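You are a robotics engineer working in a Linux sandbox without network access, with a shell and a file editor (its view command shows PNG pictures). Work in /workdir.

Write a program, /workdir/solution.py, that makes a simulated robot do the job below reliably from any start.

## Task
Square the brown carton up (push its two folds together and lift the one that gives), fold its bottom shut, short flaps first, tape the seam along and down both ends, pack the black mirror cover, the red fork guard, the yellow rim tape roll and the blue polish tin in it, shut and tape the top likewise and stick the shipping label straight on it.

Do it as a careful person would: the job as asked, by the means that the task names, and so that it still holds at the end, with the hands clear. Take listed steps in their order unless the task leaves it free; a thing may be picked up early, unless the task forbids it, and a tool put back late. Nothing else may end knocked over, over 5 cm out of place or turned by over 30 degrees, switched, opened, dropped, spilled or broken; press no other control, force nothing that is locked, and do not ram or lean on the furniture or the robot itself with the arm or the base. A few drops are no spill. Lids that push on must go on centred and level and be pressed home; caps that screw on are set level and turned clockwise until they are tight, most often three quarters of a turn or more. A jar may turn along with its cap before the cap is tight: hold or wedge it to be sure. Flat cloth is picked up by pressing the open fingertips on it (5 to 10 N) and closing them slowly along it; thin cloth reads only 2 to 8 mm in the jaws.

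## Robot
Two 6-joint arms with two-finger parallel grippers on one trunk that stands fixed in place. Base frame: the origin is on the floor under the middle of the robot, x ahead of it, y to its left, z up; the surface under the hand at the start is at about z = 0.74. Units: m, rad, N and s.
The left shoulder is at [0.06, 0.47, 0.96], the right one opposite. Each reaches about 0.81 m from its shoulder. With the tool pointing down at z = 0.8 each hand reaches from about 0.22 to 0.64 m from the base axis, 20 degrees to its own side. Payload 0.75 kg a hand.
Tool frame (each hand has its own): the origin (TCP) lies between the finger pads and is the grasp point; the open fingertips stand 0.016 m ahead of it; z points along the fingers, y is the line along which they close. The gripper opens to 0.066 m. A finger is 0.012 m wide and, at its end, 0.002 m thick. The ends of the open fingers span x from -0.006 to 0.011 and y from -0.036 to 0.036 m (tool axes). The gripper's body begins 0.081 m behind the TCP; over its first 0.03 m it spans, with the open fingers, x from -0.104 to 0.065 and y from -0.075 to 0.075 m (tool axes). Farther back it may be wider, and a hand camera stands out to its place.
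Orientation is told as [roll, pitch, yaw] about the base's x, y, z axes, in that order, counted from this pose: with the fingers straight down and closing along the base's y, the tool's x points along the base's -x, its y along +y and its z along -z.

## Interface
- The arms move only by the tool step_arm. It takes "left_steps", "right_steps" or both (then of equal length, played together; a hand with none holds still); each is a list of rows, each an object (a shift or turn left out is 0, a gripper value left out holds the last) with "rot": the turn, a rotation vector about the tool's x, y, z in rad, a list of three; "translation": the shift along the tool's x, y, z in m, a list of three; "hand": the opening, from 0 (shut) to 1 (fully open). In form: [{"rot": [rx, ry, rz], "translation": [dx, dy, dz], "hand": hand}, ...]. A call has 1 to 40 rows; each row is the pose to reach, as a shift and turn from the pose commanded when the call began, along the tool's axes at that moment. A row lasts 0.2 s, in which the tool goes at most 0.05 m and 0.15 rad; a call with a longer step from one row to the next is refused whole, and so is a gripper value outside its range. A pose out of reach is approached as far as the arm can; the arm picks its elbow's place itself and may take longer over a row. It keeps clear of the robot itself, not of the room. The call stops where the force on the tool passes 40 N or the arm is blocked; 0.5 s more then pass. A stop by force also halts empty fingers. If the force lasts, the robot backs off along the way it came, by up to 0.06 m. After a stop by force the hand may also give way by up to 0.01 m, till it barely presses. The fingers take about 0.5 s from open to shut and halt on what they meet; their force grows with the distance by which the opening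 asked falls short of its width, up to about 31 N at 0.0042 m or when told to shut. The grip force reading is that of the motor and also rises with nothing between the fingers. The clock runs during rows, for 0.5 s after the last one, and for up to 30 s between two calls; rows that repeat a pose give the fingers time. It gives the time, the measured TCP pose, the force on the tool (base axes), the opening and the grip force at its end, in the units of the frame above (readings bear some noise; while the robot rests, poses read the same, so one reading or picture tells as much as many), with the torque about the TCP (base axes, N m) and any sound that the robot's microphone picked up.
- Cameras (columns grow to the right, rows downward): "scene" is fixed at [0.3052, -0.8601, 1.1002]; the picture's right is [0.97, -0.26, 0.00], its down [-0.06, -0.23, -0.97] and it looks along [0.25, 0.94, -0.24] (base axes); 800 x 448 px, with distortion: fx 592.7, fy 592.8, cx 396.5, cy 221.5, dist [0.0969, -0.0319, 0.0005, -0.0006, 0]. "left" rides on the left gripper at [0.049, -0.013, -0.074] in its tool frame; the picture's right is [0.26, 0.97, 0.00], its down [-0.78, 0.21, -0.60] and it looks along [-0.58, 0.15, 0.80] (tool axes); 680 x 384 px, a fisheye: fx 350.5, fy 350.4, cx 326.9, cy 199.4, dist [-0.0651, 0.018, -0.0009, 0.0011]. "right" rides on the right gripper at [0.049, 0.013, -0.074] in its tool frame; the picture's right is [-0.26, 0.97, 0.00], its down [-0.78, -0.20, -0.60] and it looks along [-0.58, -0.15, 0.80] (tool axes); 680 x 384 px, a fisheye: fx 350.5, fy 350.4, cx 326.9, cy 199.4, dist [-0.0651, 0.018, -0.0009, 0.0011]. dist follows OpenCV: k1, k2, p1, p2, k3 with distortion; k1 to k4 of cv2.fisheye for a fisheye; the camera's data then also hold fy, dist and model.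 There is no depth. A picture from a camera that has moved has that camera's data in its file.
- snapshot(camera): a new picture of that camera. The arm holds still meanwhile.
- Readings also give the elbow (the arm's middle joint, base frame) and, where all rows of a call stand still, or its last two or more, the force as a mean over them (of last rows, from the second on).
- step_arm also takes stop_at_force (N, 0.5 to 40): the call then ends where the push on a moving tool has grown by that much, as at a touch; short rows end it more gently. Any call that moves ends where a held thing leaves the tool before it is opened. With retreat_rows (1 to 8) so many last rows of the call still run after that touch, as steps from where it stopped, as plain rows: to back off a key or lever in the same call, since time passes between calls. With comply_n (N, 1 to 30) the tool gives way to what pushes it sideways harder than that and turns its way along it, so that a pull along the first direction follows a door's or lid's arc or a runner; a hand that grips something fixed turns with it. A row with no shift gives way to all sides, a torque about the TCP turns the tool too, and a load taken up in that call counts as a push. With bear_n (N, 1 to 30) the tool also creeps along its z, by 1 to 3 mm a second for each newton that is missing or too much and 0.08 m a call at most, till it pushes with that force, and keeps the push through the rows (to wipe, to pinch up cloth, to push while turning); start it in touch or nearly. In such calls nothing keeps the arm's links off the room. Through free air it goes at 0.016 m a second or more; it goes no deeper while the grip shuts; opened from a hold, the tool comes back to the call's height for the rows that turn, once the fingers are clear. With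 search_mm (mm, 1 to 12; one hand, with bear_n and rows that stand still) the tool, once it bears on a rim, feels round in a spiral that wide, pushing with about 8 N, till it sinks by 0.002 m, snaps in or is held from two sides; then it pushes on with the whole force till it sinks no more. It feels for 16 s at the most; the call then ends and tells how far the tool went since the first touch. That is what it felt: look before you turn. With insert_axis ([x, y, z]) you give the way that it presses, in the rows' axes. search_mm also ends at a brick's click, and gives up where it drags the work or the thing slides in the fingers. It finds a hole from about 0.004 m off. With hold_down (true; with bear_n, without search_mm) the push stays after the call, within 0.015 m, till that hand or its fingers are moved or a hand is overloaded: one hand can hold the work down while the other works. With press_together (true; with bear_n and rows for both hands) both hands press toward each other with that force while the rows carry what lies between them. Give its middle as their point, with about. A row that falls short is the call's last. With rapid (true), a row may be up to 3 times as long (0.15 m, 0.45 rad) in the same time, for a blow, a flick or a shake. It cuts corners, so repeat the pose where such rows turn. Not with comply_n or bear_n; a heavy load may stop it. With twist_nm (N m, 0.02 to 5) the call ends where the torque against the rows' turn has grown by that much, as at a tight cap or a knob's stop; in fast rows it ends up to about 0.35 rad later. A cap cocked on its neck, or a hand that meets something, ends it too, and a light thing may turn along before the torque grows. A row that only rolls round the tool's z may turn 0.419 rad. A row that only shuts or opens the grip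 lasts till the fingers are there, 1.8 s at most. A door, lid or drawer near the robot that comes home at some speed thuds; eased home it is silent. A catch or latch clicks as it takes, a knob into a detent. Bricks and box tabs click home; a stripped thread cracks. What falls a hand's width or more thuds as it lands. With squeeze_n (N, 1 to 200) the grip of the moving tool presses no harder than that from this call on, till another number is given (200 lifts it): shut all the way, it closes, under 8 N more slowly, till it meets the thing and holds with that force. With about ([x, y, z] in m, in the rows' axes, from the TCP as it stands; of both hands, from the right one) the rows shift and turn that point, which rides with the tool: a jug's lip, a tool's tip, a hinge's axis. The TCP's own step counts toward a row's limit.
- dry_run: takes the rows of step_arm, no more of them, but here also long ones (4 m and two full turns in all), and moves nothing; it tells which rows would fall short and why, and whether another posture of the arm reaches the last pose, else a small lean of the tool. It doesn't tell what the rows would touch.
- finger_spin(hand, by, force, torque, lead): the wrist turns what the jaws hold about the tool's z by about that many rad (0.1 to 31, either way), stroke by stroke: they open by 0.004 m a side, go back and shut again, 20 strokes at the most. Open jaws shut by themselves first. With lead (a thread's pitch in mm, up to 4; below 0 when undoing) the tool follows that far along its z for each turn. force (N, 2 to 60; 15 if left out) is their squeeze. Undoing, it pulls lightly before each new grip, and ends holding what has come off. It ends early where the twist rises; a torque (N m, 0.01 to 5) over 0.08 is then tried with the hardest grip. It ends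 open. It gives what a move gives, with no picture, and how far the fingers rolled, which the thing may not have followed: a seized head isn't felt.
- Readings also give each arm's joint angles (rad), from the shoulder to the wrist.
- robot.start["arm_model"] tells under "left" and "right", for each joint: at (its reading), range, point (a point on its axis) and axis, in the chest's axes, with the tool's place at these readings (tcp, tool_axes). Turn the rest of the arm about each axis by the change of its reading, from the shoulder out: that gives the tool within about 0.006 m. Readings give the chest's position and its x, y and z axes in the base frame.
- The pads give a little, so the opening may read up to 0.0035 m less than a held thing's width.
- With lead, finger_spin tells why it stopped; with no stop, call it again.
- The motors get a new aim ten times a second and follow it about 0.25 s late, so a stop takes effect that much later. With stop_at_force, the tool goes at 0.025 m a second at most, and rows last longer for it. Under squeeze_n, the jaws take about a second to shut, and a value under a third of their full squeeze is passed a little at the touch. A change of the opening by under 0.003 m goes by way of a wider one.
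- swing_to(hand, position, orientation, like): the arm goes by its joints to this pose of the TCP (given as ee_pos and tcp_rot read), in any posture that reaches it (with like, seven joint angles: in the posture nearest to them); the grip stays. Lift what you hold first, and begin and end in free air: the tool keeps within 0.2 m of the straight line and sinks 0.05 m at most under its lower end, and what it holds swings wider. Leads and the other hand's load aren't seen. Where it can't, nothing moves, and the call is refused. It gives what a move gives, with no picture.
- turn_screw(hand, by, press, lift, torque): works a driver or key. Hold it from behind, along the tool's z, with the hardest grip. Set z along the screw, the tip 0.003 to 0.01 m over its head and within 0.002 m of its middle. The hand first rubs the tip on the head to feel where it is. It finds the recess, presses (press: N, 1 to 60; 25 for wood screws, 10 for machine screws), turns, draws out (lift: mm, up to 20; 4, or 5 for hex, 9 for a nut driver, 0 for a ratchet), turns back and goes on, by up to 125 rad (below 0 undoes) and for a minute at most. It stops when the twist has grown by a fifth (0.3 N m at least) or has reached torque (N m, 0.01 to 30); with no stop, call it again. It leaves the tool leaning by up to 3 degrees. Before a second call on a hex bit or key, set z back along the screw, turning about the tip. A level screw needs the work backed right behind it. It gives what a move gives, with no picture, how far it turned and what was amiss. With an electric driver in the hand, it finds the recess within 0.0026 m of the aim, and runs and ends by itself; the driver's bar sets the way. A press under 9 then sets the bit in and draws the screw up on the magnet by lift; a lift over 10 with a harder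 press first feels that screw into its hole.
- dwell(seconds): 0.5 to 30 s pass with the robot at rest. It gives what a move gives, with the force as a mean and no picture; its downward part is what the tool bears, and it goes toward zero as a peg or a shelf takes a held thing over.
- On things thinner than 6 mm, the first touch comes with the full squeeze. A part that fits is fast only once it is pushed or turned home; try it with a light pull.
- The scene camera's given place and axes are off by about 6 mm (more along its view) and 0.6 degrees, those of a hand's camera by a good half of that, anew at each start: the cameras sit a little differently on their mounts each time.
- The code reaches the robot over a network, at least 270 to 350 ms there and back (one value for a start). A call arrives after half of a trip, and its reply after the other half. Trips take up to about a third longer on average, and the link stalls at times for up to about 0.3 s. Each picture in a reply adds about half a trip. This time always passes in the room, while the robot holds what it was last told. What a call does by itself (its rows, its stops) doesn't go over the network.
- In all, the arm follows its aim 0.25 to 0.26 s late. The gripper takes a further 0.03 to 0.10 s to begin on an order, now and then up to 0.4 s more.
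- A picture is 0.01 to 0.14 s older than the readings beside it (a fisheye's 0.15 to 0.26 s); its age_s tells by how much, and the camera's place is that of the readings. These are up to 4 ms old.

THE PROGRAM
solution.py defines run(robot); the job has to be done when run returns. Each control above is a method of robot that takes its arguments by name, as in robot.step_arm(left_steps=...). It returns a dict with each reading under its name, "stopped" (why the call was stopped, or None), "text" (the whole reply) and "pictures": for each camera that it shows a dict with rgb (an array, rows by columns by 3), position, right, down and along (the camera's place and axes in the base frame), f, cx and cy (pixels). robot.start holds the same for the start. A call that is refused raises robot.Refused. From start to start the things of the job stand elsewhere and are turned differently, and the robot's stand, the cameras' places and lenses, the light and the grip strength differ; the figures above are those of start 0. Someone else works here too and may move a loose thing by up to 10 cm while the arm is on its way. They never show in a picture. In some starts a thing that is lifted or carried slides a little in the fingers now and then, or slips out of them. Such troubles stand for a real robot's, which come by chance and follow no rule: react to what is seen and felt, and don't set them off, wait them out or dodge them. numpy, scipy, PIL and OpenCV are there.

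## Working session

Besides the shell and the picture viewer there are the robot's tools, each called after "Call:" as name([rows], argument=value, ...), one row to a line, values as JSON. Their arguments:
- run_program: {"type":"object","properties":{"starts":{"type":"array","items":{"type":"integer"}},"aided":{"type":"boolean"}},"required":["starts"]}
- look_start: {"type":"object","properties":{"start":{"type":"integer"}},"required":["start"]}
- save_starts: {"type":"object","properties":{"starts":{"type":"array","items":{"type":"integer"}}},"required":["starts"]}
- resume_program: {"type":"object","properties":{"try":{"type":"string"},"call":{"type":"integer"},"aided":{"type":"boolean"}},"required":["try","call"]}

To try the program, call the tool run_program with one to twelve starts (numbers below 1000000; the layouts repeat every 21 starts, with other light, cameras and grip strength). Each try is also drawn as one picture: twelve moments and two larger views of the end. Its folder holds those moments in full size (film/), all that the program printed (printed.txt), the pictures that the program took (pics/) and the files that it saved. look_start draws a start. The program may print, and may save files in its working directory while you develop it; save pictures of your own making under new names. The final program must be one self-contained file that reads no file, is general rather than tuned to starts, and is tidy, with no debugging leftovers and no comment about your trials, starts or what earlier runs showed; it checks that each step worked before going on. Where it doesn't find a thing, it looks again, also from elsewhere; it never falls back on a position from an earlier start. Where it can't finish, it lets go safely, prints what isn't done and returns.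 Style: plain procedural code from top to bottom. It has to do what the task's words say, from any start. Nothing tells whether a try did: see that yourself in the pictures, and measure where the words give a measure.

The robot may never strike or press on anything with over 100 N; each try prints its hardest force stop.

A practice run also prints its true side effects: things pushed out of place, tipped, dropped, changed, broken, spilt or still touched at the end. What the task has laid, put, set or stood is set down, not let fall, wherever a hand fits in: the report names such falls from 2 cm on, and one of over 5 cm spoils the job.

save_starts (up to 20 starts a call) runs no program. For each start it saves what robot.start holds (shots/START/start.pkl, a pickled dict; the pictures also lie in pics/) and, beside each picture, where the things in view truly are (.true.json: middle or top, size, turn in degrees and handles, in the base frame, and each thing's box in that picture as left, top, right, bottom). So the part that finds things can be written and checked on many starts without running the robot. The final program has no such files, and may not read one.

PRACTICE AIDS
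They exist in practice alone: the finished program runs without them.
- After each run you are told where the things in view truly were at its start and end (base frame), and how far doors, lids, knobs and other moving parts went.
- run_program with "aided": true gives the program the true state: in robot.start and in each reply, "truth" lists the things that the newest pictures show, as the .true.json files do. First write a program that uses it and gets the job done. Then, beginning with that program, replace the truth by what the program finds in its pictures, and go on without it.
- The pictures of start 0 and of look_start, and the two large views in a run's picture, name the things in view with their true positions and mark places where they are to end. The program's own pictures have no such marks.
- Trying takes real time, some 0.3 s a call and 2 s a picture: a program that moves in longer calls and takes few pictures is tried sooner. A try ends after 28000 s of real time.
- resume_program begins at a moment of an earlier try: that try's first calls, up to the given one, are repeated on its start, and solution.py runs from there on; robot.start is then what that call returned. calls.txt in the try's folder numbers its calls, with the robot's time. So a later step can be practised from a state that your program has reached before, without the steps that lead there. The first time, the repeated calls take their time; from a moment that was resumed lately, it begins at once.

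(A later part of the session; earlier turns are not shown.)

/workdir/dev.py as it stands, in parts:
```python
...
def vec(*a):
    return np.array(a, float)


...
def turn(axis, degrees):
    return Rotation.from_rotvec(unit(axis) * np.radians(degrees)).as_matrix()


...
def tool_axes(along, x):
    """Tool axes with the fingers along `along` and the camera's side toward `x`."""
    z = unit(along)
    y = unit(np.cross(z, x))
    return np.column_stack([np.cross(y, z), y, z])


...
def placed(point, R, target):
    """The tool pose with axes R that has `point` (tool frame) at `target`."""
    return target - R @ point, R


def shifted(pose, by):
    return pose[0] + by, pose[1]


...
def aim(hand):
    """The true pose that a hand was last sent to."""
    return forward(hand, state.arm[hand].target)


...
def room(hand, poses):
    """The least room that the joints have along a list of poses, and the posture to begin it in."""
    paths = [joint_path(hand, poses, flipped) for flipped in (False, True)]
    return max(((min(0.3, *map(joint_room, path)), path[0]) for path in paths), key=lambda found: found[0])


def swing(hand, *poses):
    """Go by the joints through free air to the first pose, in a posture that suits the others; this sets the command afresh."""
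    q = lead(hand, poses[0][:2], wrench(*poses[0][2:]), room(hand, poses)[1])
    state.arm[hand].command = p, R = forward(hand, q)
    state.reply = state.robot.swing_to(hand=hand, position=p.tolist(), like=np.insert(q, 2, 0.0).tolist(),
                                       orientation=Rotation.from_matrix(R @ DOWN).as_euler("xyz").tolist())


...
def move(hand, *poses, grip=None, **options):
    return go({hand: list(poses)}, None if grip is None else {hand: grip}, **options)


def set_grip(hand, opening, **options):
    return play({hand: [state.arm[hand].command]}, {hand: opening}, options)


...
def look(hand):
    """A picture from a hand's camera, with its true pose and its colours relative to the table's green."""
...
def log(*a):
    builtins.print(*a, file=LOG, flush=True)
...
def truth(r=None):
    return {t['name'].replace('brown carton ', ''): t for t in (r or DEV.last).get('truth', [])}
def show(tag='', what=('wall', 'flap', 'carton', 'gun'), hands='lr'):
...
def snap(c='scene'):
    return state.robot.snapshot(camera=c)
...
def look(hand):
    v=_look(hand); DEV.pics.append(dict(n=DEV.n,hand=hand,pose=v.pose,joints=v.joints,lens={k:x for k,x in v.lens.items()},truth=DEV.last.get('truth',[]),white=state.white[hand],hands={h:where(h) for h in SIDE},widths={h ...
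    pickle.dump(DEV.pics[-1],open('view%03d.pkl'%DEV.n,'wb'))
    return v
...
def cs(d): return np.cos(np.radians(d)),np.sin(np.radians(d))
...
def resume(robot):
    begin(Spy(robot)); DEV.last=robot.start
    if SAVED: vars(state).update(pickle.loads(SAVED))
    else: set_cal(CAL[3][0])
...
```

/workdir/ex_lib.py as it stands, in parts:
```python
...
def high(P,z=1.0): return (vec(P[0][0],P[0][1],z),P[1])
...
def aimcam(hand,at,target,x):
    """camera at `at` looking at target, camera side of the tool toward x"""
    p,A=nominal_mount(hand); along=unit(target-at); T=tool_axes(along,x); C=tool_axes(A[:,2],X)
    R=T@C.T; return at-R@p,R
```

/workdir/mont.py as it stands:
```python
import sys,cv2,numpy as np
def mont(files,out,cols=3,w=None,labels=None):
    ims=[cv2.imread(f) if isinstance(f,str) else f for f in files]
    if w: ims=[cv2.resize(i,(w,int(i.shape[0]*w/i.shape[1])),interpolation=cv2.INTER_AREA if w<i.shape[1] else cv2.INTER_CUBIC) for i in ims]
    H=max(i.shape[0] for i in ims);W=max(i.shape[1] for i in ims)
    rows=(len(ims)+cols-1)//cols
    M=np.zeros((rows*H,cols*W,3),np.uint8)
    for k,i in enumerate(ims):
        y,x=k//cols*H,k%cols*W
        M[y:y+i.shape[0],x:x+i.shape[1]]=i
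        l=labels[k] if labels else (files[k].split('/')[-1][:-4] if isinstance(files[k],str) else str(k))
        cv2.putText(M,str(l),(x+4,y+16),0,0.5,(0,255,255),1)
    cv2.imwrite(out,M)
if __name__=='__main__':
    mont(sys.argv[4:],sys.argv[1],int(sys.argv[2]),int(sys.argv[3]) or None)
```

```bash
cd /workdir; cat >> ex_lib.py <<'E'
def lab(tag=''):
    t=truth().get('shipping label'); f=truth().get('label feeder')
    show(tag,('carton',)); log('      label',t and {k:t[k] for k in t if k not in('name','box')},'feeder',f and f.get('centre'))
def tab_pose(p,a,el,side,F=0*Z):
    """fingertips at p, pointing along a and down by el, closing in the vertical plane"""
    return (*placed(vec(0.0042,0,0.016),tool_axes(a*cs(el)[0]-Z*cs(el)[1],side*np.cross(Z,a)),p),F)
E
cat > exp.py <<'E'
def run(robot):
    resume(robot)
    L=vec(0.535,-0.185,0.815); a=turn(Z,0)@X; E=L-0.057*a
    c=vec(0.365,-0.023,0.849); d=turn(Z,160)@X; n=np.cross(d,Z)
    for side in (1,-1):
        log(side,room('right',[tab_pose(E,a,42,side),tab_pose(E+0.12*Z,a,42,side),tab_pose(c+0.045*d-0.037*n+0.1*Z,-d,42,side),tab_pose(c+0.045*d-0.037*n,-d,35,side)]))
    side=1 if room('right',[tab_pose(E,a,42,1),tab_pose(c+0.045*d-0.037*n,-d,35,1)])[0]>=room('right',[tab_pose(E,a,42,-1),tab_pose(c+0.045*d-0.037*n,-d,35,-1)])[0] else -1
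    move('left',high(aim('left'),1.05))
    swing('left',aimcam('left',vec(0.5,0.05,1.02),vec(0.46,-0.15,0.83),X))
    T=lambda u,h,el=42: tab_pose(E+u*a+h*Z,a,el,side)
    swing('right',T(-0.02,0.16),T(0,0),tab_pose(c+0.045*d-0.037*n,-d,35,side))
    move('right',T(-0.015,0.05),grip=0.5); look('right'); lab('hover')
    move('right',T(-0.015,0),pace=0.012); look('right'); snap(); lab('front')
    move('right',T(0.012,0),pace=0.008,rest=1); look('right'); snap(); lab('in')
    set_grip('right',0); look('right'); snap(); lab('shut')
    for u,h in ((0.010,0.015),(0.01,0.04),(0.0,0.08),(0,0.14)):
        move('right',T(u,h),pace=0.008,rest=1); look('right'); snap(); lab('lift')
    look('left')
E
./mk 050 436
```

```text
(no output)
```

Call:
resume_program(try="050_start3", call=436, aided=true)

```text
start 3: the program ran to its end; ended at 879 s after 27 calls; force stops 0; side effects: ct label is still touched; picture: runs/052_start3/film.png
truly, at the start (base frame, m): brown carton middle [0.38, 0.145, 0.742], turned -90.0 degrees; black mirror cover middle [0.309, 0.455, 0.755], turned -99.0 degrees; brown carton inside top [0.335, 0.145, 0.818], turned -90.0 degrees; red fork guard middle [0.476, 0.427, 0.753], turned 81.0 degrees; yellow rim tape roll middle [0.571, 0.298, 0.75], turned 113.0 degrees; blue polish tin middle [0.444, 0.308, 0.754], turned 96.0 degrees; shipping label middle [0.535, -0.185, 0.815], turned -90.0 degrees; brown carton back bottom flap middle [0.291, -0.005, 0.751], turned to 0.0 degrees (shut 90.0, open 0.0); brown carton right bottom flap middle [0.295, -0.035, 0.744], turned to -0.0 degrees (shut 90.0, open 0.0); brown carton back wall middle [0.38, -0.005, 0.751], turned to 178.0 degrees (shut 90.0, open 0.0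); brown carton right wall middle [0.38, -0.035, 0.744], turned to 2.0 degrees (shut 90.0, open 0.0); brown carton front bottom flap middle [0.291, 0.145, 0.742], turned to 0.0 degrees (shut 90.0, open 0.0); brown carton left bottom flap middle [0.295, 0.175, 0.748], turned to 0.0 degrees (shut 90.0, open 0.0); brown carton back top flap middle [0.469, -0.005, 0.751], turned to 0.0 degrees (shut 90.0, open 0.0); brown carton right top flap middle [0.465, -0.035, 0.744], turned to -0.0 degrees (shut 90.0, open 0.0); brown carton left wall middle [0.38, 0.175, 0.748], turned to 2.0 degrees (shut 90.0, open 0.0)
truly, at the end (base frame, m): brown carton middle [0.391, 0.049, 0.792], turned -20.0 degrees; shipping label middle [0.508, -0.184, 0.912], turned -90.0 degrees; brown carton right top flap middle [0.431, -0.047, 0.839], turned to 90.1 degrees (shut 90.0, open 0.0); brown carton front top flap middle [0.378, 0.013, 0.843], turned to 90.3 degrees (shut 90.0, open 0.0); brown carton right wall middle [0.467, -0.06, 0.792], turned to 88.8 degrees (shut 90.0, open 0.0); brown carton back top flap middle [0.355, -0.06, 0.843], turned to 90.0 degrees (shut 90.0, open 0.0); label feeder middle [0.562, -0.184, 0.777], turned -90.0 degrees; red tape gun middle [0.375, -0.284, 0.769], turned 6.0 degrees; brown carton left top flap middle [0.302, 0.0, 0.839], turned to 90.0 degrees (shut 90.0, open 0.0); brown carton back wall middle [0.342, -0.096, 0.792], turned to 91.2 degrees (shut 90.0, open 0.0); brown carton back bottom flap middle [0.355, -0.06, 0.742], turned to 90.0 degrees (shut 90.0, open 0.0); brown carton left wall middle [0.266, 0.012, 0.792], turned to 88.8 degrees (shut 90.0, open 0.0); carton leaflet middle [0.744, 0.13, 0.873], turned -90.0 degrees
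truly, parts that move: brown carton back bottom flap turns from 90 (shut) to 0 (open) degrees: 0 at the start, 0 to 90 on the way, 90 at the end; brown carton right bottom flap turns from 90 (shut) to 0 (open) degrees: -0 at the start, -0 to -0 on the way, -0 at the end; brown carton back wall turns from 90 (shut) to 0 (open) degrees: 178 at the start, 91.2 to 178 on the way, 91.2 at the end; brown carton right wall turns from 90 (shut) to 0 (open) degrees: 2 at the start, 2 to 88.8 on the way, 88.8 at the end; brown carton front bottom flap turns from 90 (shut) to 0 (open) degrees: 0 at the start, 0 to 90 on the way, 90 at the end; brown carton left bottom flap turns from 90 (shut) to 0 (open) degrees: 0 at the start, 0 to 0 on the way, 0 at the end; brown carton back top flap turns from 90 (shut) to 0 (open) degrees: 0 at the start, 0 to 90 on the way, 90 at the end; brown carton right top flap turns from 90 (shut) to 0 (open) degrees: -0 at the start, -0 to 90.1 on the way, 90.1 at the end
```

```bash
cd /workdir; cat runs/052*/log.txt | cut -c1-260; cat mm.py; python3 mm.py 400 760 150 448 1.0 4 8 right 8
```

```text
1 (0.3, array([ 0.828,  0.498,  1.977,  1.605, -0.58 ,  0.589]))
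-1 (0.3, array([ 0.843,  0.511,  1.95 , -1.505,  0.59 ,  0.565]))
#441 hover L e[ 0 -2  3] F[-4  4  0] w66 R e[0 1 1] F[1 1 2] w33 | carton [0.391, 0.049, 0.792] y-20 t90
      label {'centre': [0.535, -0.185, 0.815], 'size': [0.076, 0.114, 0.0], 'yaw': -90.0, 'tilt': 0, 'foot_top_z': [0.814, 0.816]} feeder [0.561, -0.185, 0.777]
#444 front L e[ 0 -2  3] F[-3  3  0] w66 R e[0 1 0] F[0 2 2] w33 | carton [0.391, 0.049, 0.792] y-20 t90
      label {'centre': [0.535, -0.185, 0.815], 'size': [0.076, 0.114, 0.0], 'yaw': -90.0, 'tilt': 0, 'foot_top_z': [0.814, 0.816]} feeder [0.561, -0.185, 0.777]
#447 in L e[ 0 -2  3] F[-3  3  0] w66 R e[0 0 1] F[-2 -3  2] w33 | carton [0.391, 0.049, 0.792] y-20 t90
      label {'centre': [0.535, -0.185, 0.815], 'size': [0.076, 0.114, 0.0], 'yaw': -90.0, 'tilt': 0, 'foot_top_z': [0.814, 0.816]} feeder [0.561, -0.185, 0.777]
#450 shut L e[ 0 -2  3] F[-2  3  0] w66 R e[-1  2  2] F[-10  -4   6] w3 | carton [0.391, 0.049, 0.792] y-20 t90
      label {'centre': [0.537, -0.184, 0.817], 'size': [0.076, 0.114, 0.0], 'yaw': -91.0, 'tilt': 0, 'foot_top_z': [0.815, 0.819]} feeder [0.562, -0.184, 0.777]
#453 lift L e[ 0 -2  3] F[-3  3  0] w66 R e[2 1 3] F[4 3 0] w0 | carton [0.391, 0.049, 0.792] y-20 t90
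      label {'centre': [0.537, -0.184, 0.825], 'size': [0.076, 0.114, 0.0], 'yaw': -90.0, 'tilt': 15, 'foot_top_z': [0.815, 0.836]} feeder [0.562, -0.184, 0.777]
#456 lift L e[ 0 -3  3] F[-2  2  0] w66 R e[ 0  0 -3] F[-1  0 -4] w0 | carton [0.391, 0.049, 0.792] y-20 t90
      label {'centre': [0.533, -0.185, 0.835], 'size': [0.076, 0.114, 0.0], 'yaw': -90.0, 'tilt': 18, 'foot_top_z': [0.815, 0.855]} feeder [0.562, -0.184, 0.777]
#459 lift L e[ 0 -3  3] F[-2  3  0] w66 R e[ 0 -1 -2] F[ 3  1 -3] w0 | carton [0.391, 0.049, 0.792] y-20 t90
      label {'centre': [0.513, -0.185, 0.855], 'size': [0.076, 0.114, 0.0], 'yaw': -90.0, 'tilt': 46, 'foot_top_z': [0.815, 0.896]} feeder [0.562, -0.184, 0.777]
#462 lift L e[ 0 -3  3] F[-1  3  1] w66 R e[ 0  0 -3] F[ 0 -1 -3] w0 | carton [0.391, 0.049, 0.792] y-20 t90
      label {'centre': [0.508, -0.184, 0.911], 'size': [0.076, 0.114, 0.0], 'yaw': -90.0, 'tilt': 53, 'foot_top_z': [0.866, 0.955]} feeder [0.562, -0.184, 0.777]
# usage: mm.py x0 x1 y0 y1 scale cols nscene [hand n] : scene crops + last hand pictures of last run
import sys,glob,cv2,numpy as np
from mont import *
a=sys.argv; d=sorted(glob.glob('runs/*'),key=lambda s:int(s.split('/')[1].split('_')[0]))[-1]
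x0,x1,y0,y1=map(int,a[1:5]); s=float(a[5])
g=sorted(glob.glob(d+'/pics/*scene.png'),key=lambda x:int(x.split('/')[-1].split('_')[0]))[-int(a[7]):]
mont([cv2.resize(np.clip(cv2.imread(x)[y0:y1,x0:x1]*1.25,0,255).astype(np.uint8),None,fx=s,fy=s,interpolation=cv2.INTER_AREA if s<1 else cv2.INTER_CUBIC) for x in g],'tmp/m1.png',int(a[6]),None,[x.split('/')[-1][:4] for x in g])
if len(a)>8:
    f=sorted(glob.glob(d+'/pics/*%s.png'%a[8]),key=lambda x:int(x.split('/')[-1].split('_')[0]))[-int(a[9]):]
    A=cv2.imread('tmp/m1.png'); b=np.hstack([cv2.imread(x) for x in f]); k=min(1,A.shape[1]/b.shape[1]); b=cv2.resize(b,None,fx=k,fy=k,interpolation=cv2.INTER_AREA); w=max(A.shape[1],b.shape[1])
    cv2.imwrite('tmp/m1.png',np.vstack([np.pad(x,((0,0),(0,w-x.shape[1]),(0,0))) for x in (A,b)]))
```

View /workdir/tmp/m1.png

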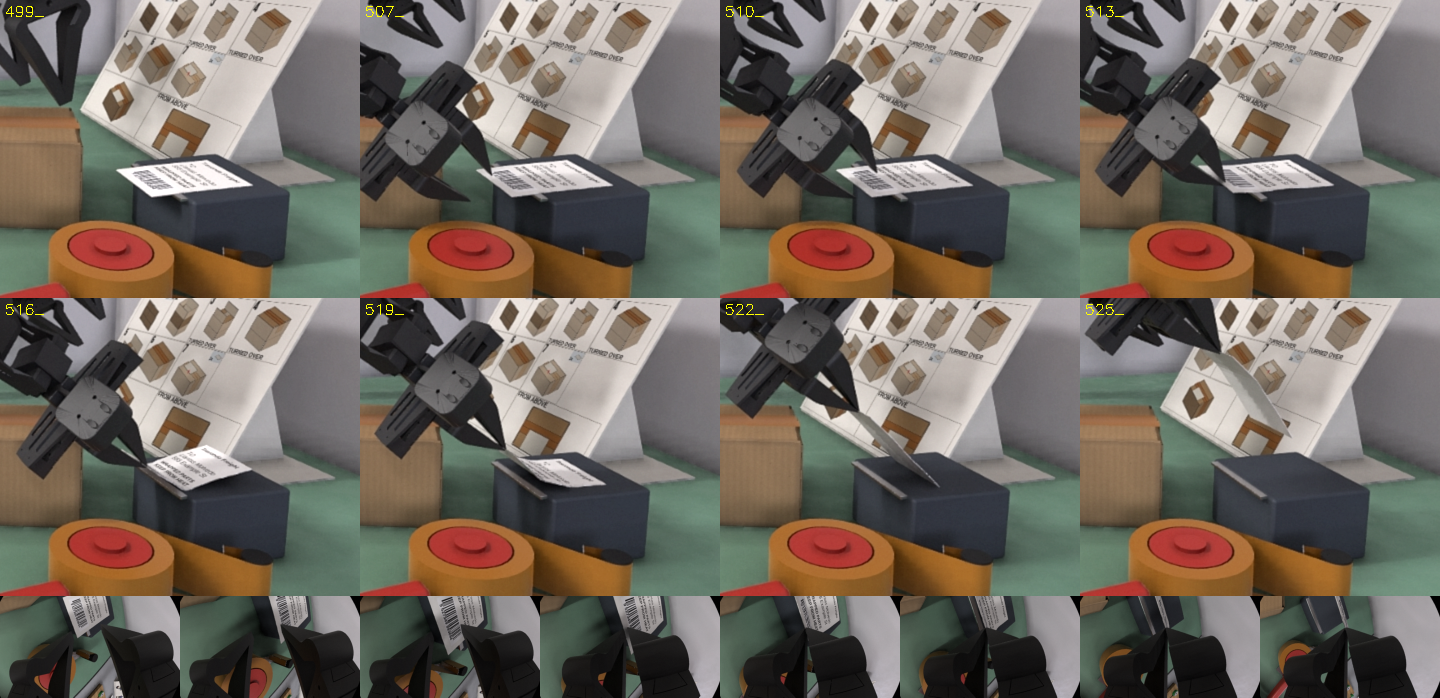

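```bash
cd /workdir; cat > exp.py <<'E'
def run(robot):
    resume(robot)
    c=vec(0.365,-0.023,0.849); d=turn(Z,160)@X; n=np.cross(d,Z); a=-d; side=1
    M=c-0.036*n; far=M+0.057*a
    def T(dist,h,el): return tab_pose(far-dist*a+h*Z,a,el,side)
    def L(u,v,h,F=0): return (*placed(vec(0.0094,0,0.016),tool_axes(-n*cs(55)[0]-Z*cs(55)[1],n),M+u*a+v*n+h*Z),-F*Z)
    move('left',shifted(aim('left'),0.15*Y))
    swing('left',L(0.04,0.12,0.15),L(0.04,0,0)); move('left',L(0.04,0.09,0.08),grip=0)
    def P(tag): look('left'); snap(); lab(tag)
    move('right',T(0.077,0.13,32)); P('over')
    for h in (0.075,0.06,0.045,0.025,0.01):
        move('right',T(np.sqrt(0.101**2-min(h,0.068)**2),h,32),pace=0.008,rest=1); P('h%g'%h)
    move('left',L(0.035,0,0.02),L(0.035,0,0),L(0.035,0,0,4),pace=0.012,rest=1); P('press')
    set_grip('right',0.15); P('open')
    move('right',T(0.115,0.014,32),pace=0.006,rest=1); P('back')
    move('right',T(0.135,0.03,32),pace=0.006,rest=1); P('back')
    move('right',T(0.16,0.12,32)); P('away')
    move('left',L(0.035,0,0),L(0.035,0.05,0.08)); P('off')
E
./mk 052 463
```

```text
(no output)
```

Call:
resume_program(try="052_start3", call=463, aided=true)

```text
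start 3: the program ran to its end; ended at 920 s after 39 calls; force stops 0; side effects: none; picture: runs/053_start3/film.png
truly, at the start (base frame, m): brown carton middle [0.38, 0.145, 0.742], turned -90.0 degrees; black mirror cover middle [0.309, 0.455, 0.755], turned -99.0 degrees; brown carton inside top [0.335, 0.145, 0.818], turned -90.0 degrees; red fork guard middle [0.476, 0.427, 0.753], turned 81.0 degrees; yellow rim tape roll middle [0.571, 0.298, 0.75], turned 113.0 degrees; blue polish tin middle [0.444, 0.308, 0.754], turned 96.0 degrees; shipping label middle [0.535, -0.185, 0.815], turned -90.0 degrees; brown carton back bottom flap middle [0.291, -0.005, 0.751], turned to 0.0 degrees (shut 90.0, open 0.0); brown carton right bottom flap middle [0.295, -0.035, 0.744], turned to -0.0 degrees (shut 90.0, open 0.0); brown carton back wall middle [0.38, -0.005, 0.751], turned to 178.0 degrees (shut 90.0, open 0.0); brown carton right wall middle [0.38, -0.035, 0.744], turned to 2.0 degrees (shut 90.0, open 0.0); brown carton front bottom flap middle [0.291, 0.145, 0.742], turned to 0.0 degrees (shut 90.0, open 0.0); brown carton left bottom flap middle [0.295, 0.175, 0.748], turned to 0.0 degrees (shut 90.0, open 0.0); brown carton back top flap middle [0.469, -0.005, 0.751], turned to 0.0 degrees (shut 90.0, open 0.0); brown carton right top flap middle [0.465, -0.035, 0.744], turned to -0.0 degrees (shut 90.0, open 0.0); brown carton left wall middle [0.38, 0.175, 0.748], turned to 2.0 degrees (shut 90.0, open 0.0)
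truly, at the end (base frame, m): brown carton middle [0.391, 0.049, 0.792], turned -20.0 degrees; shipping label middle [0.362, -0.06, 0.845], turned -110.0 degrees; brown carton front top flap middle [0.378, 0.013, 0.843], turned to 90.2 degrees (shut 90.0, open 0.0); brown carton right top flap middle [0.431, -0.047, 0.839], turned to 89.9 degrees (shut 90.0, open 0.0); brown carton back top flap middle [0.355, -0.061, 0.843], turned to 90.0 degrees (shut 90.0, open 0.0); brown carton left top flap middle [0.302, 0.0, 0.839], turned to 89.9 degrees (shut 90.0, open 0.0); brown carton right wall middle [0.467, -0.06, 0.792], turned to 88.8 degrees (shut 90.0, open 0.0); brown carton back wall middle [0.342, -0.096, 0.792], turned to 91.2 degrees (shut 90.0, open 0.0); brown carton left wall middle [0.266, 0.012, 0.792], turned to 88.8 degrees (shut 90.0, open 0.0); brown carton back bottom flap middle [0.355, -0.061, 0.742], turned to 90.0 degrees (shut 90.0, open 0.0); label feeder middle [0.562, -0.184, 0.777], turned -90.0 degrees; red tape gun middle [0.375, -0.284, 0.769], turned 6.0 degrees; carton leaflet middle [0.744, 0.13, 0.873], turned -90.0 degrees
truly, parts that move: brown carton back bottom flap turns from 90 (shut) to 0 (open) degrees: 0 at the start, 0 to 90 on the way, 90 at the end; brown carton right bottom flap turns from 90 (shut) to 0 (open) degrees: -0 at the start, -0 to -0 on the way, -0 at the end; brown carton back wall turns from 90 (shut) to 0 (open) degrees: 178 at the start, 91.2 to 178 on the way, 91.2 at the end; brown carton right wall turns from 90 (shut) to 0 (open) degrees: 2 at the start, 2 to 88.8 on the way, 88.8 at the end; brown carton front bottom flap turns from 90 (shut) to 0 (open) degrees: 0 at the start, 0 to 90 on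 the way, 90 at the end; brown carton left bottom flap turns from 90 (shut) to 0 (open) degrees: 0 at the start, 0 to 0 on the way, 0 at the end; brown carton back top flap turns from 90 (shut) to 0 (open) degrees: 0 at the start, 0 to 90 on the way, 90 at the end; brown carton right top flap turns from 90 (shut) to 0 (open) degrees: -0 at the start, -0 to 90.1 on the way, 89.9 at the end
```

```bash
cd /workdir; cat runs/053*/log.txt | cut -c1-200 | sed "s/'size': \[0.076, 0.114, 0.0\], //; s/| carton.*//"; python3 mm.py 240 600 130 340 1.0 4 12 left 2
```

```text
#469 over L e[-2 -1  0] F[0 0 2] w0 R e[-1  0 -1] F[-1 -7  0] w0 
      label {'centre': [0.371, -0.062, 0.942], 'yaw': -110.0, 'tilt': 45, 'foot_top_z': [0.904, 0.98]} feeder [0.562, -0.184, 0.777]
#472 h0.075 L e[-2 -1 -1] F[-1  0  1] w0 R e[ 0  0 -1] F[0 0 2] w0 
      label {'centre': [0.374, -0.063, 0.887], 'yaw': -110.0, 'tilt': 45, 'foot_top_z': [0.848, 0.925]} feeder [0.562, -0.184, 0.777]
#475 h0.06 L e[-3 -1 -2] F[0 2 2] w0 R e[ 1 -1 -2] F[2 0 2] w0 
      label {'centre': [0.374, -0.063, 0.876], 'yaw': -110.0, 'tilt': 35, 'foot_top_z': [0.845, 0.908]} feeder [0.562, -0.184, 0.777]
#478 h0.045 L e[-3 -1 -2] F[0 0 2] w0 R e[ 1 -1 -1] F[0 1 1] w0 
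      label {'centre': [0.368, -0.061, 0.87], 'yaw': -110.0, 'tilt': 26, 'foot_top_z': [0.845, 0.895]} feeder [0.562, -0.184, 0.777]
#481 h0.025 L e[-3 -1 -3] F[-2  1  1] w0 R e[ 1 -2 -2] F[ 0 -1  2] w0 
      label {'centre': [0.364, -0.061, 0.859], 'yaw': -110.0, 'tilt': 10, 'foot_top_z': [0.845, 0.874]} feeder [0.562, -0.184, 0.777]
#484 h0.01 L e[-3 -1 -3] F[0 1 2] w0 R e[ 0 -2  0] F[ 0 -1  4] w0 
      label {'centre': [0.363, -0.06, 0.853], 'yaw': -110.0, 'tilt': 2, 'foot_top_z': [0.845, 0.861]} feeder [0.562, -0.184, 0.777]
#487 press L e[-1  1 -4] F[ 3 -2  7] w0 R e[ 0 -2 -1] F[-1 -1  3] w0 
      label {'centre': [0.363, -0.06, 0.852], 'yaw': -110.0, 'tilt': 0, 'foot_top_z': [0.845, 0.86]} feeder [0.562, -0.184, 0.777]
#490 open L e[-1  1 -4] F[ 2 -1  8] w0 R e[-1 -1 -3] F[-1 -2  2] w10 
      label {'centre': [0.362, -0.06, 0.845], 'yaw': -110.0, 'tilt': 0, 'foot_top_z': [0.845, 0.845]} feeder [0.562, -0.184, 0.777]
#493 back L e[-1  1 -4] F[ 1 -1  8] w0 R e[ 1 -1 -2] F[-1 -6  1] w10 
      label {'centre': [0.362, -0.06, 0.845], 'yaw': -110.0, 'tilt': 0, 'foot_top_z': [0.845, 0.845]} feeder [0.562, -0.184, 0.777]
#496 back L e[-1  1 -4] F[ 0 -1  7] w0 R e[ 0 -1 -6] F[ 0  0 -4] w10 
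      label {'centre': [0.362, -0.06, 0.845], 'yaw': -110.0, 'tilt': 0, 'foot_top_z': [0.845, 0.845]} feeder [0.562, -0.184, 0.777]
#499 away L e[-1  1 -4] F[ 2 -1  6] w0 R e[ 0 -1 -6] F[ 0  0 -3] w10 
      label {'centre': [0.362, -0.06, 0.845], 'yaw': -110.0, 'tilt': 0, 'foot_top_z': [0.845, 0.845]} feeder [0.562, -0.184, 0.777]
#502 off L e[ 0  1 -8] F[ 6 -5 -1] w0 R e[ 0  0 -4] F[ 0  0 -2] w10 
      label {'centre': [0.362, -0.06, 0.845], 'yaw': -110.0, 'tilt': 0, 'foot_top_z': [0.845, 0.845]} feeder [0.562, -0.184, 0.777]
```

View /workdir/tmp/m1.png

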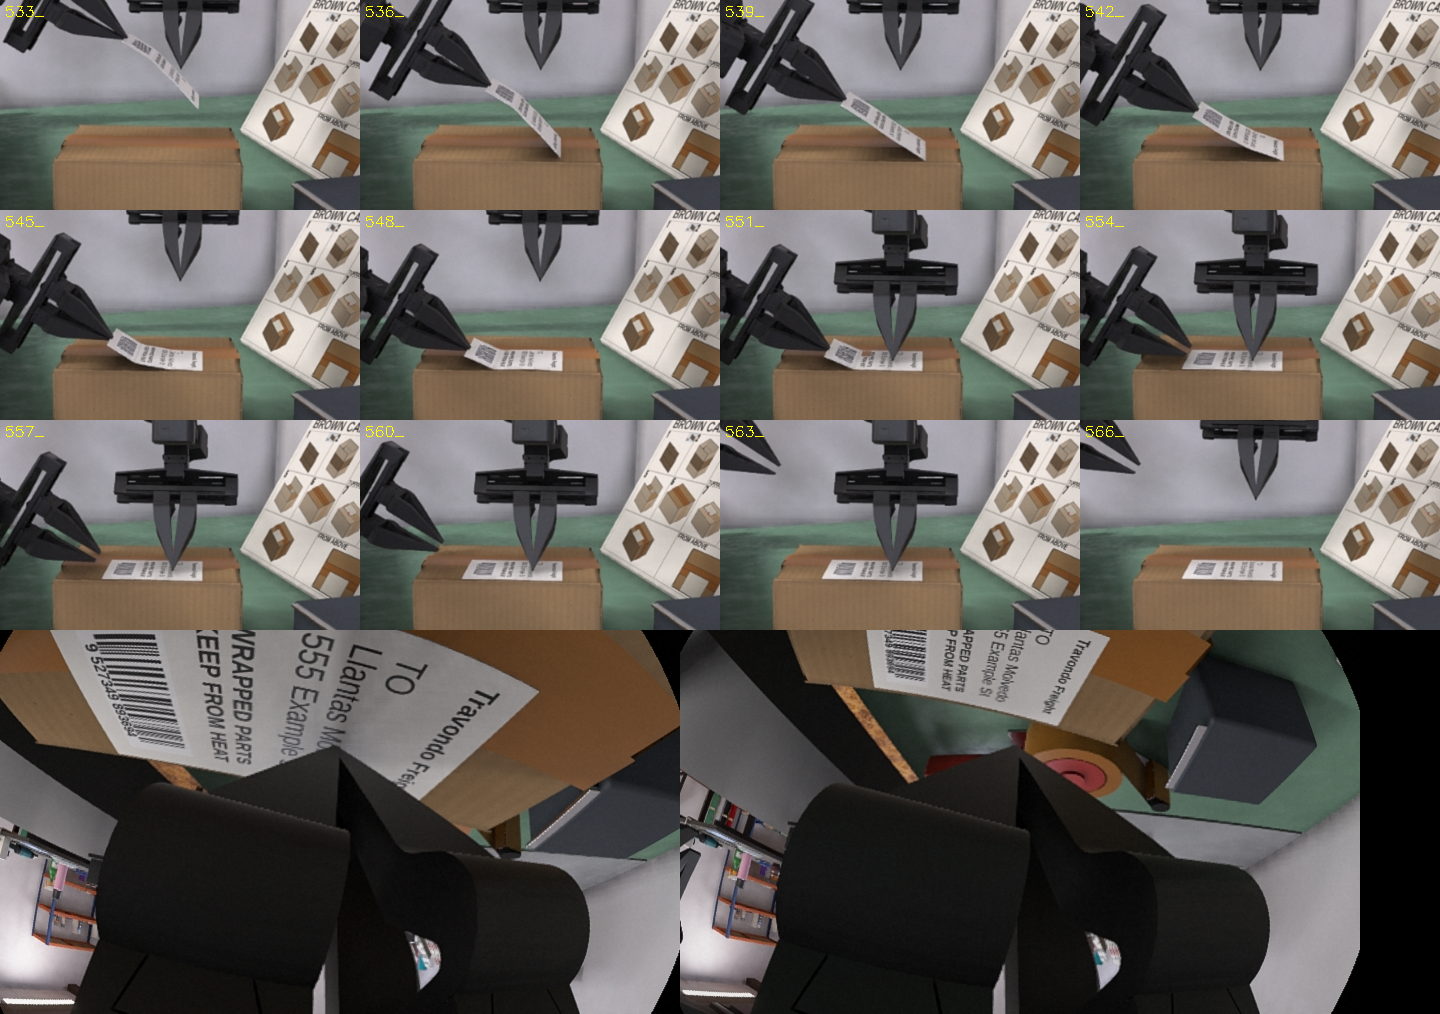

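```bash
cd /workdir
for r in 021 025 027; do echo "--- $r"; awk '/^def run\(robot\)/{f=1} f' runs/${r}_start3/solution.py | grep -v '^SAVED'; done; for f in exp_flip.py exp_splay.py exp_pack.py exp_topflaps.py; do echo "--- $f"; cat $f; done
```

```text
--- 021
def run(robot):
    k=which(robot); place=boot(robot,k)
    c,u,n=crack(place)
    def S(tag,*Ps,**k):
        G(tag,*Ps,rest=1,**k); log('      gap %.0f model %.0f'%(tipgap()*1e3,diag(theta())*1e3),[np.degrees(read_joints(h)).round(0) for h in SIDE])
    M=c+0.08*Z
    S('level',diamond(M,u,45,0,55,6),pace=0.012)
    M=vec(0.36,0.03,0.74+0.2)
    S('lift',diamond(M,u,60,0,35,6),pace=0.015)
    S('flip',*[diamond(M,u,60+a/3,a,35-a/6,5) for a in (15,30,45,60,75,90)],pace=0.015)
    M=vec(0.36,0.03,0.74+0.146)
    S('down',diamond(M,u,90,90,20,4),pace=0.012)
    for top in (100,120,140):
        S('to %d'%top,diamond(M,u,top,90,20,4),pace=0.008)
        for back in (10,20,30,40,50):
            S('   back %d'%(top-back),diamond(M,u,top-back,90,20,1),pace=0.008)
--- 025
def run(robot):
    begin(Spy(robot)); DEV.last=robot.start; set_cal(CAL[3][0])
    c,u=box(); log(c,u)
    go({h:[shifted(aim(h),s*0.03*Y),shifted(aim(h),s*0.06*Y+0.15*Z)] for h,s in SIDE.items()})
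    def P(b,r=0.048,F=1,up=0*Z): return {h:flap_pose(c+s*u*0.105+0.047*Z+up,s*u,b,r,np.interp(b,[0,115,140],[45,50,63]),F*np.interp(b,[0,140],[0.5,3])) for h,s in SIDE.items()}
    for h in SIDE: swing(h,P(-30,0.06,up=0.05*Z,F=0)[h],P(0)[h],P(130)[h])
    W=('bottom flap','wall','carton')
    G('near',P(-15,F=0),grip={'left':0,'right':0},what=W)
    G('30',P(0),P(15),P(30),pace=0.01,what=W)
    G('90',P(45),P(60),P(75),P(90),pace=0.01,what=W)
    for hold in (0.5,30,60):
        G('140',*[P(b) for b in np.linspace(90,140,5)],pace=0.01,what=W,rest=1)
        for _ in range(int(np.ceil(hold/30))): robot.dwell(seconds=min(30,hold))
        snap(); show('held',W)
        G('back',*[P(b,F=0) for b in np.linspace(130,60,6)],pace=0.01,what=W,rest=1)
    go({h:[shifted(aim(h),s*0.06*u+0.08*Z)] for h,s in SIDE.items()}); robot.dwell(seconds=30); snap(); show('up',W); look('left'); look('right'); show('',W)
--- 027
def run(robot):
    begin(Spy(robot)); DEV.last=robot.start; set_cal(CAL[3][0])
    c0=vec(0.357,0.029,0.866); c1=vec(0.36,-0.03,0.866)
    W=('bottom flap','wall','carton')
    def P(t,up=0):
        n=turn(Z,141-71*t)@X; c=c0+(c1-c0)*t
        return c+n*0.077+(0.105+up)*Z,tool_axes(-Z,np.cross(Z,n))
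    for h in SIDE: move(h,shifted(aim(h),0.04*Z+SIDE[h]*0.05*Y))
    move('right',shifted(aim('right'),-0.15*Y))
    log(room('left',[P(0,0.08),P(0),P(1)]))
    swing('left',P(0,0.08),P(0),P(1))
    move('left',P(0),grip=1); snap(); show('down',W)
    set_grip('left',0); snap(); show('grip',W)
    move('left',*[P(t,0.002) for t in (0.25,0.5,0.75,1)],pace=0.012); snap(); show('turned',W)
    set_grip('left',1); move('left',P(1,0.08)); snap(); show('up',W)
    c,u=box(); n=turn(Z,90)@u; n=n*np.sign(n[1]); log(c,heading(n))
    def P(b,r=0.05,F=1,up=0*Z): return {h:flap_pose(c+s*n*0.075+0.051*Z+up,s*n,b,r,45,F*np.interp(b,[0,90],[0.5,3])) for h,s in SIDE.items()}
    for h in SIDE: swing(h,P(-30,0.06,up=0.07*Z,F=0)[h],P(0)[h],P(90)[h])
    G('near',P(-15,F=0),what=W)
    G('15',P(0),P(15),pace=0.008,what=W)
    for b in (30,45,60,75,90):
        G(str(b),P(b),pace=0.008,what=W,rest=1)
    look('left'); look('right')
    robot.dwell(seconds=30)
    G('back',*[P(b,F=0) for b in (75,60,45,30)],pace=0.01,what=W)
    go({h:[shifted(aim(h),s*0.03*n+0.08*Z)] for h,s in SIDE.items()}); snap(); show('up',W); look('left'); look('right'); show('',W)
--- exp_flip.py
def run(robot):
    resume(robot)
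    c=vec(0.357,-0.034,0.866)
    M=vec(0.375,0.0,0.94); c1=vec(0.38,-0.012,0.7945); k=0.012
    def H(c,ax,phi,e,F=0,gap=0,load=0): return {'left':hugp(1,c,ax,phi,e,F,gap,load),'right':hugp(-1,c,ax,0,40,F,gap,load)}
    P=[H(c+0.08*Z,70,0,40,gap=0.07),H(c-k*Z,70,0,40,gap=0.02),H(c-k*Z,70,0,40,6),H(M,70,0,40,6,load=0.4)]
    P+=[H(M,70,-p,40-p*0.4,6,load=0.4) for p in range(15,181,15)]+[H(c1+(0.02+k)*Z,70,-180,-32,6,load=0.4),H(c1+k*Z,70,-180,-32,6)]
    for h in SIDE: swing(h,*[p[h] for p in P])
    W=('carton',)
    G('near',P[1],what=W,grip={'left':1,'right':0}); G('hug',P[2],what=W,pace=0.008); G('lift',P[3],what=W,pace=0.015)
    G('45',*P[4:7],what=W); G('90',*P[7:10],what=W); G('135',*P[10:13],what=W); G('180',*P[13:16],what=W)
    G('low',P[16],what=W,pace=0.015); G('down',P[17],what=W,pace=0.008,rest=1)
    G('free',H(c1+k*Z,70,-180,-32,gap=0.02),H(c1+0.15*Z,70,-180,-32,gap=0.06),what=('carton','flap','wall'),pace=0.015)
--- exp_splay.py
def run(robot):
    resume(robot)
    c,d,n=upbox(); log(c,heading(d))
    def S(*a,**k): return both(splay_pose,c,n,*a,**k)
    def up(P,h): return {k:shifted(v,h*Z) for k,v in P.items()}
    P=[up(S(-8,0.06,70),0.07),S(-8,0.06,70),S(5,0.058,72,1),S(20,0.055,75,2),S(35,0.053,75,3),S(50,0.05,75,3),S(65,0.05,75,3),S(78,0.05,75,3)]
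    for h in SIDE: move(h,shifted(aim(h),0.06*Z),grip=0)
    for h in SIDE: swing(h,*[p[h] for p in P])
    W=('carton','top flap')
    G('in',P[1],what=W,pace=0.015)
    G('35',*P[2:5],what=W,pace=0.012); G('78',*P[5:],what=W,pace=0.012,rest=10)
    G('free',S(55,0.055,75),S(35,0.06,75),S(25,0.07,75),up(S(25,0.07,75),0.06),what=W,pace=0.015)
    park('right')
    for p in ((0.33,0.42,0.95),(0.45,0.33,0.95)):
        move('left',(vec(*p),turn(Y,25)@DOWN),grip=1,rest=1); look('left')
    log(truth())
--- exp_pack.py
def run(robot):
    resume(robot)
    T=truth(); c=vec(0.3725,-0.015,0); d=turn(Z,159)@X; n=np.cross(d,Z)
    GD={'cover':(vec(0.309,0.455,0),81),'guard':(vec(0.476,0.427,0),81),'roll':(vec(0.571,0.298,0),150),'tin':(vec(0.444,0.308,0),140)}
    for name,off,u,roll,z,wd in (('cover',0.012,0.042,12,0.781,0.049),('guard',0.024,-0.06,-25,0.779,0.042),('roll',0,-0.01,0,0.778,0.056),('tin',0,-0.01,0,0.793,0.056)):
        p,yaw=GD[name]; x=turn(Z,yaw)@X; R=lean_axes(x,20); at=(p-x*off+0.762*Z,R)
        Rp=turn(n,roll)@lean_axes(n,20)
        q=c+u*d-0.025*n+z*Z; q0=q-0.25*u*d
        P=[high(at,0.98),at,high(at,0.98),high((q0,Rp),0.98),(q0+0.01*Z,Rp),(q,Rp)]
        swing('left',*P); W=(name,)
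        move('left',shifted(at,0.04*Z),grip=1); move('left',at,pace=0.01,rest=1)
        set_grip('left',0,squeeze_n=15)
        move('left',P[2],P[3]); snap(); show('over',W+('carton',),'l')
        move('left',P[4],P[5],pace=0.015,rest=1); snap(); look('left'); show('in',W+('carton',),'l')
        set_grip('left',min(1,(width('left')+0.012)/0.066),squeeze_n=200); look('left'); show('open',W,'l')
        move('left',(q0+0.02*Z,Rp),P[3],pace=0.02); snap(); show('out',('carton',),'l')
    move('left',(c+0.01*n+0.98*Z,lean_axes(n,-20)),grip=1,rest=1); look('left'); show('end',('cover','guard','roll','tin','carton','top flap'),'l')
    snap(); c,d,n=upbox(); c[2]=0.8415
    def P(b,r=0.048,F=1,up=0*Z):
        F*=np.interp(b,[0,140],[0.5,3])
        return {'left':flap_pose(c+d*0.105+0.025*n+up,d,b,r,np.interp(b,[0,115,140],[45,50,63]),F),'right':side_pose(-1,c-d*0.105+0.025*n+up,-d,n,b,r,F)}
    for h in SIDE:
        log(room(h,[P(-30,0.06,up=0.1*Z,F=0)[h],P(0)[h],P(145)[h]])[0]); swing(h,P(-30,0.06,up=0.1*Z,F=0)[h],P(0)[h],P(145)[h])
    W=('top flap','carton')
    G('near',P(-20,F=0),grip={'left':0,'right':0},what=W)
    G('30',P(0),P(15),P(30),pace=0.01,what=W)
    G('90',P(45),P(60),P(75),P(90),pace=0.01,what=W)
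    G('145',*[P(b) for b in np.linspace(90,145,5)],pace=0.01,what=W,rest=1)
    robot.dwell(seconds=30)
    G('back',*[P(b,F=0) for b in np.linspace(130,60,6)],pace=0.01,what=W,rest=1)
    go({h:[shifted(aim(h),0.1*Z)] for h,s in SIDE.items()}); snap(); show('up',W)
--- exp_topflaps.py
def run(robot):
    resume(robot)
    c,d,n=upbox(); c[2]=0.8415
    def P(b,r=0.048,F=1,up=0*Z):
        F*=np.interp(b,[0,25,140],[1,3,3])
        return {'left':flap_pose(c+d*0.105+0.02*n+up,d,b,r,np.interp(b,[0,115,140],[45,50,63]),F),'right':side_pose(-1,c-d*0.105+0.02*n+up,-d,n,b,r+np.interp(b,[45,90],[0.012,0.006]),F)}
    for h in SIDE:
        L=[P(-15,0.055,up=0.05*Z,F=0)[h],P(0)[h],P(145)[h]]; log(room(h,L)[0]); swing(h,*L)
    W=('top flap','carton')
    G('near',P(-12,F=0),grip={'left':0,'right':0},what=W)
    G('30',P(0),P(15),P(30),pace=0.01,what=W)
    G('60',P(45),P(60),pace=0.01,what=W)
    G('90',P(75),P(90),pace=0.01,what=W)
    G('145',*[P(b) for b in np.linspace(90,145,5)],pace=0.01,what=W,rest=1)
    robot.dwell(seconds=30)
    G('back',*[P(b,F=0) for b in np.linspace(130,60,6)],pace=0.01,what=W,rest=1)
    go({h:[shifted(aim(h),0.1*Z)] for h,s in SIDE.items()}); snap(); show('up',W)
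    c,d,n=upbox(); c[2]=0.8455
    def P(b,r=0.05,F=1,up=0*Z,out=0): return {h:flap_pose(c+s*n*(0.075+out)+up,s*n,b,r,45,F*np.interp(b,[-40,0,90],[1,4,4])) for h,s in SIDE.items()}
    for h in SIDE: swing(h,P(-55,0.055,up=0.12*Z,F=0,out=0.05)[h],P(0)[h],P(90)[h])
    G('near',P(-55,0.055,F=0,out=0.05),P(-55,F=0),what=W)
    G('0',P(-40),P(-20),P(0),pace=0.01,what=W)
    G('30',P(15),P(30),pace=0.008,what=W)
    G('90',P(45),P(60),P(75),P(90),pace=0.008,what=W,rest=1)
    robot.dwell(seconds=30)
    G('back',*[P(b,F=0) for b in (75,60,45,30)],pace=0.01,what=W)
    go({h:[shifted(aim(h),s*0.03*n+0.08*Z)] for h,s in SIDE.items()}); snap(); show('up',W)
```

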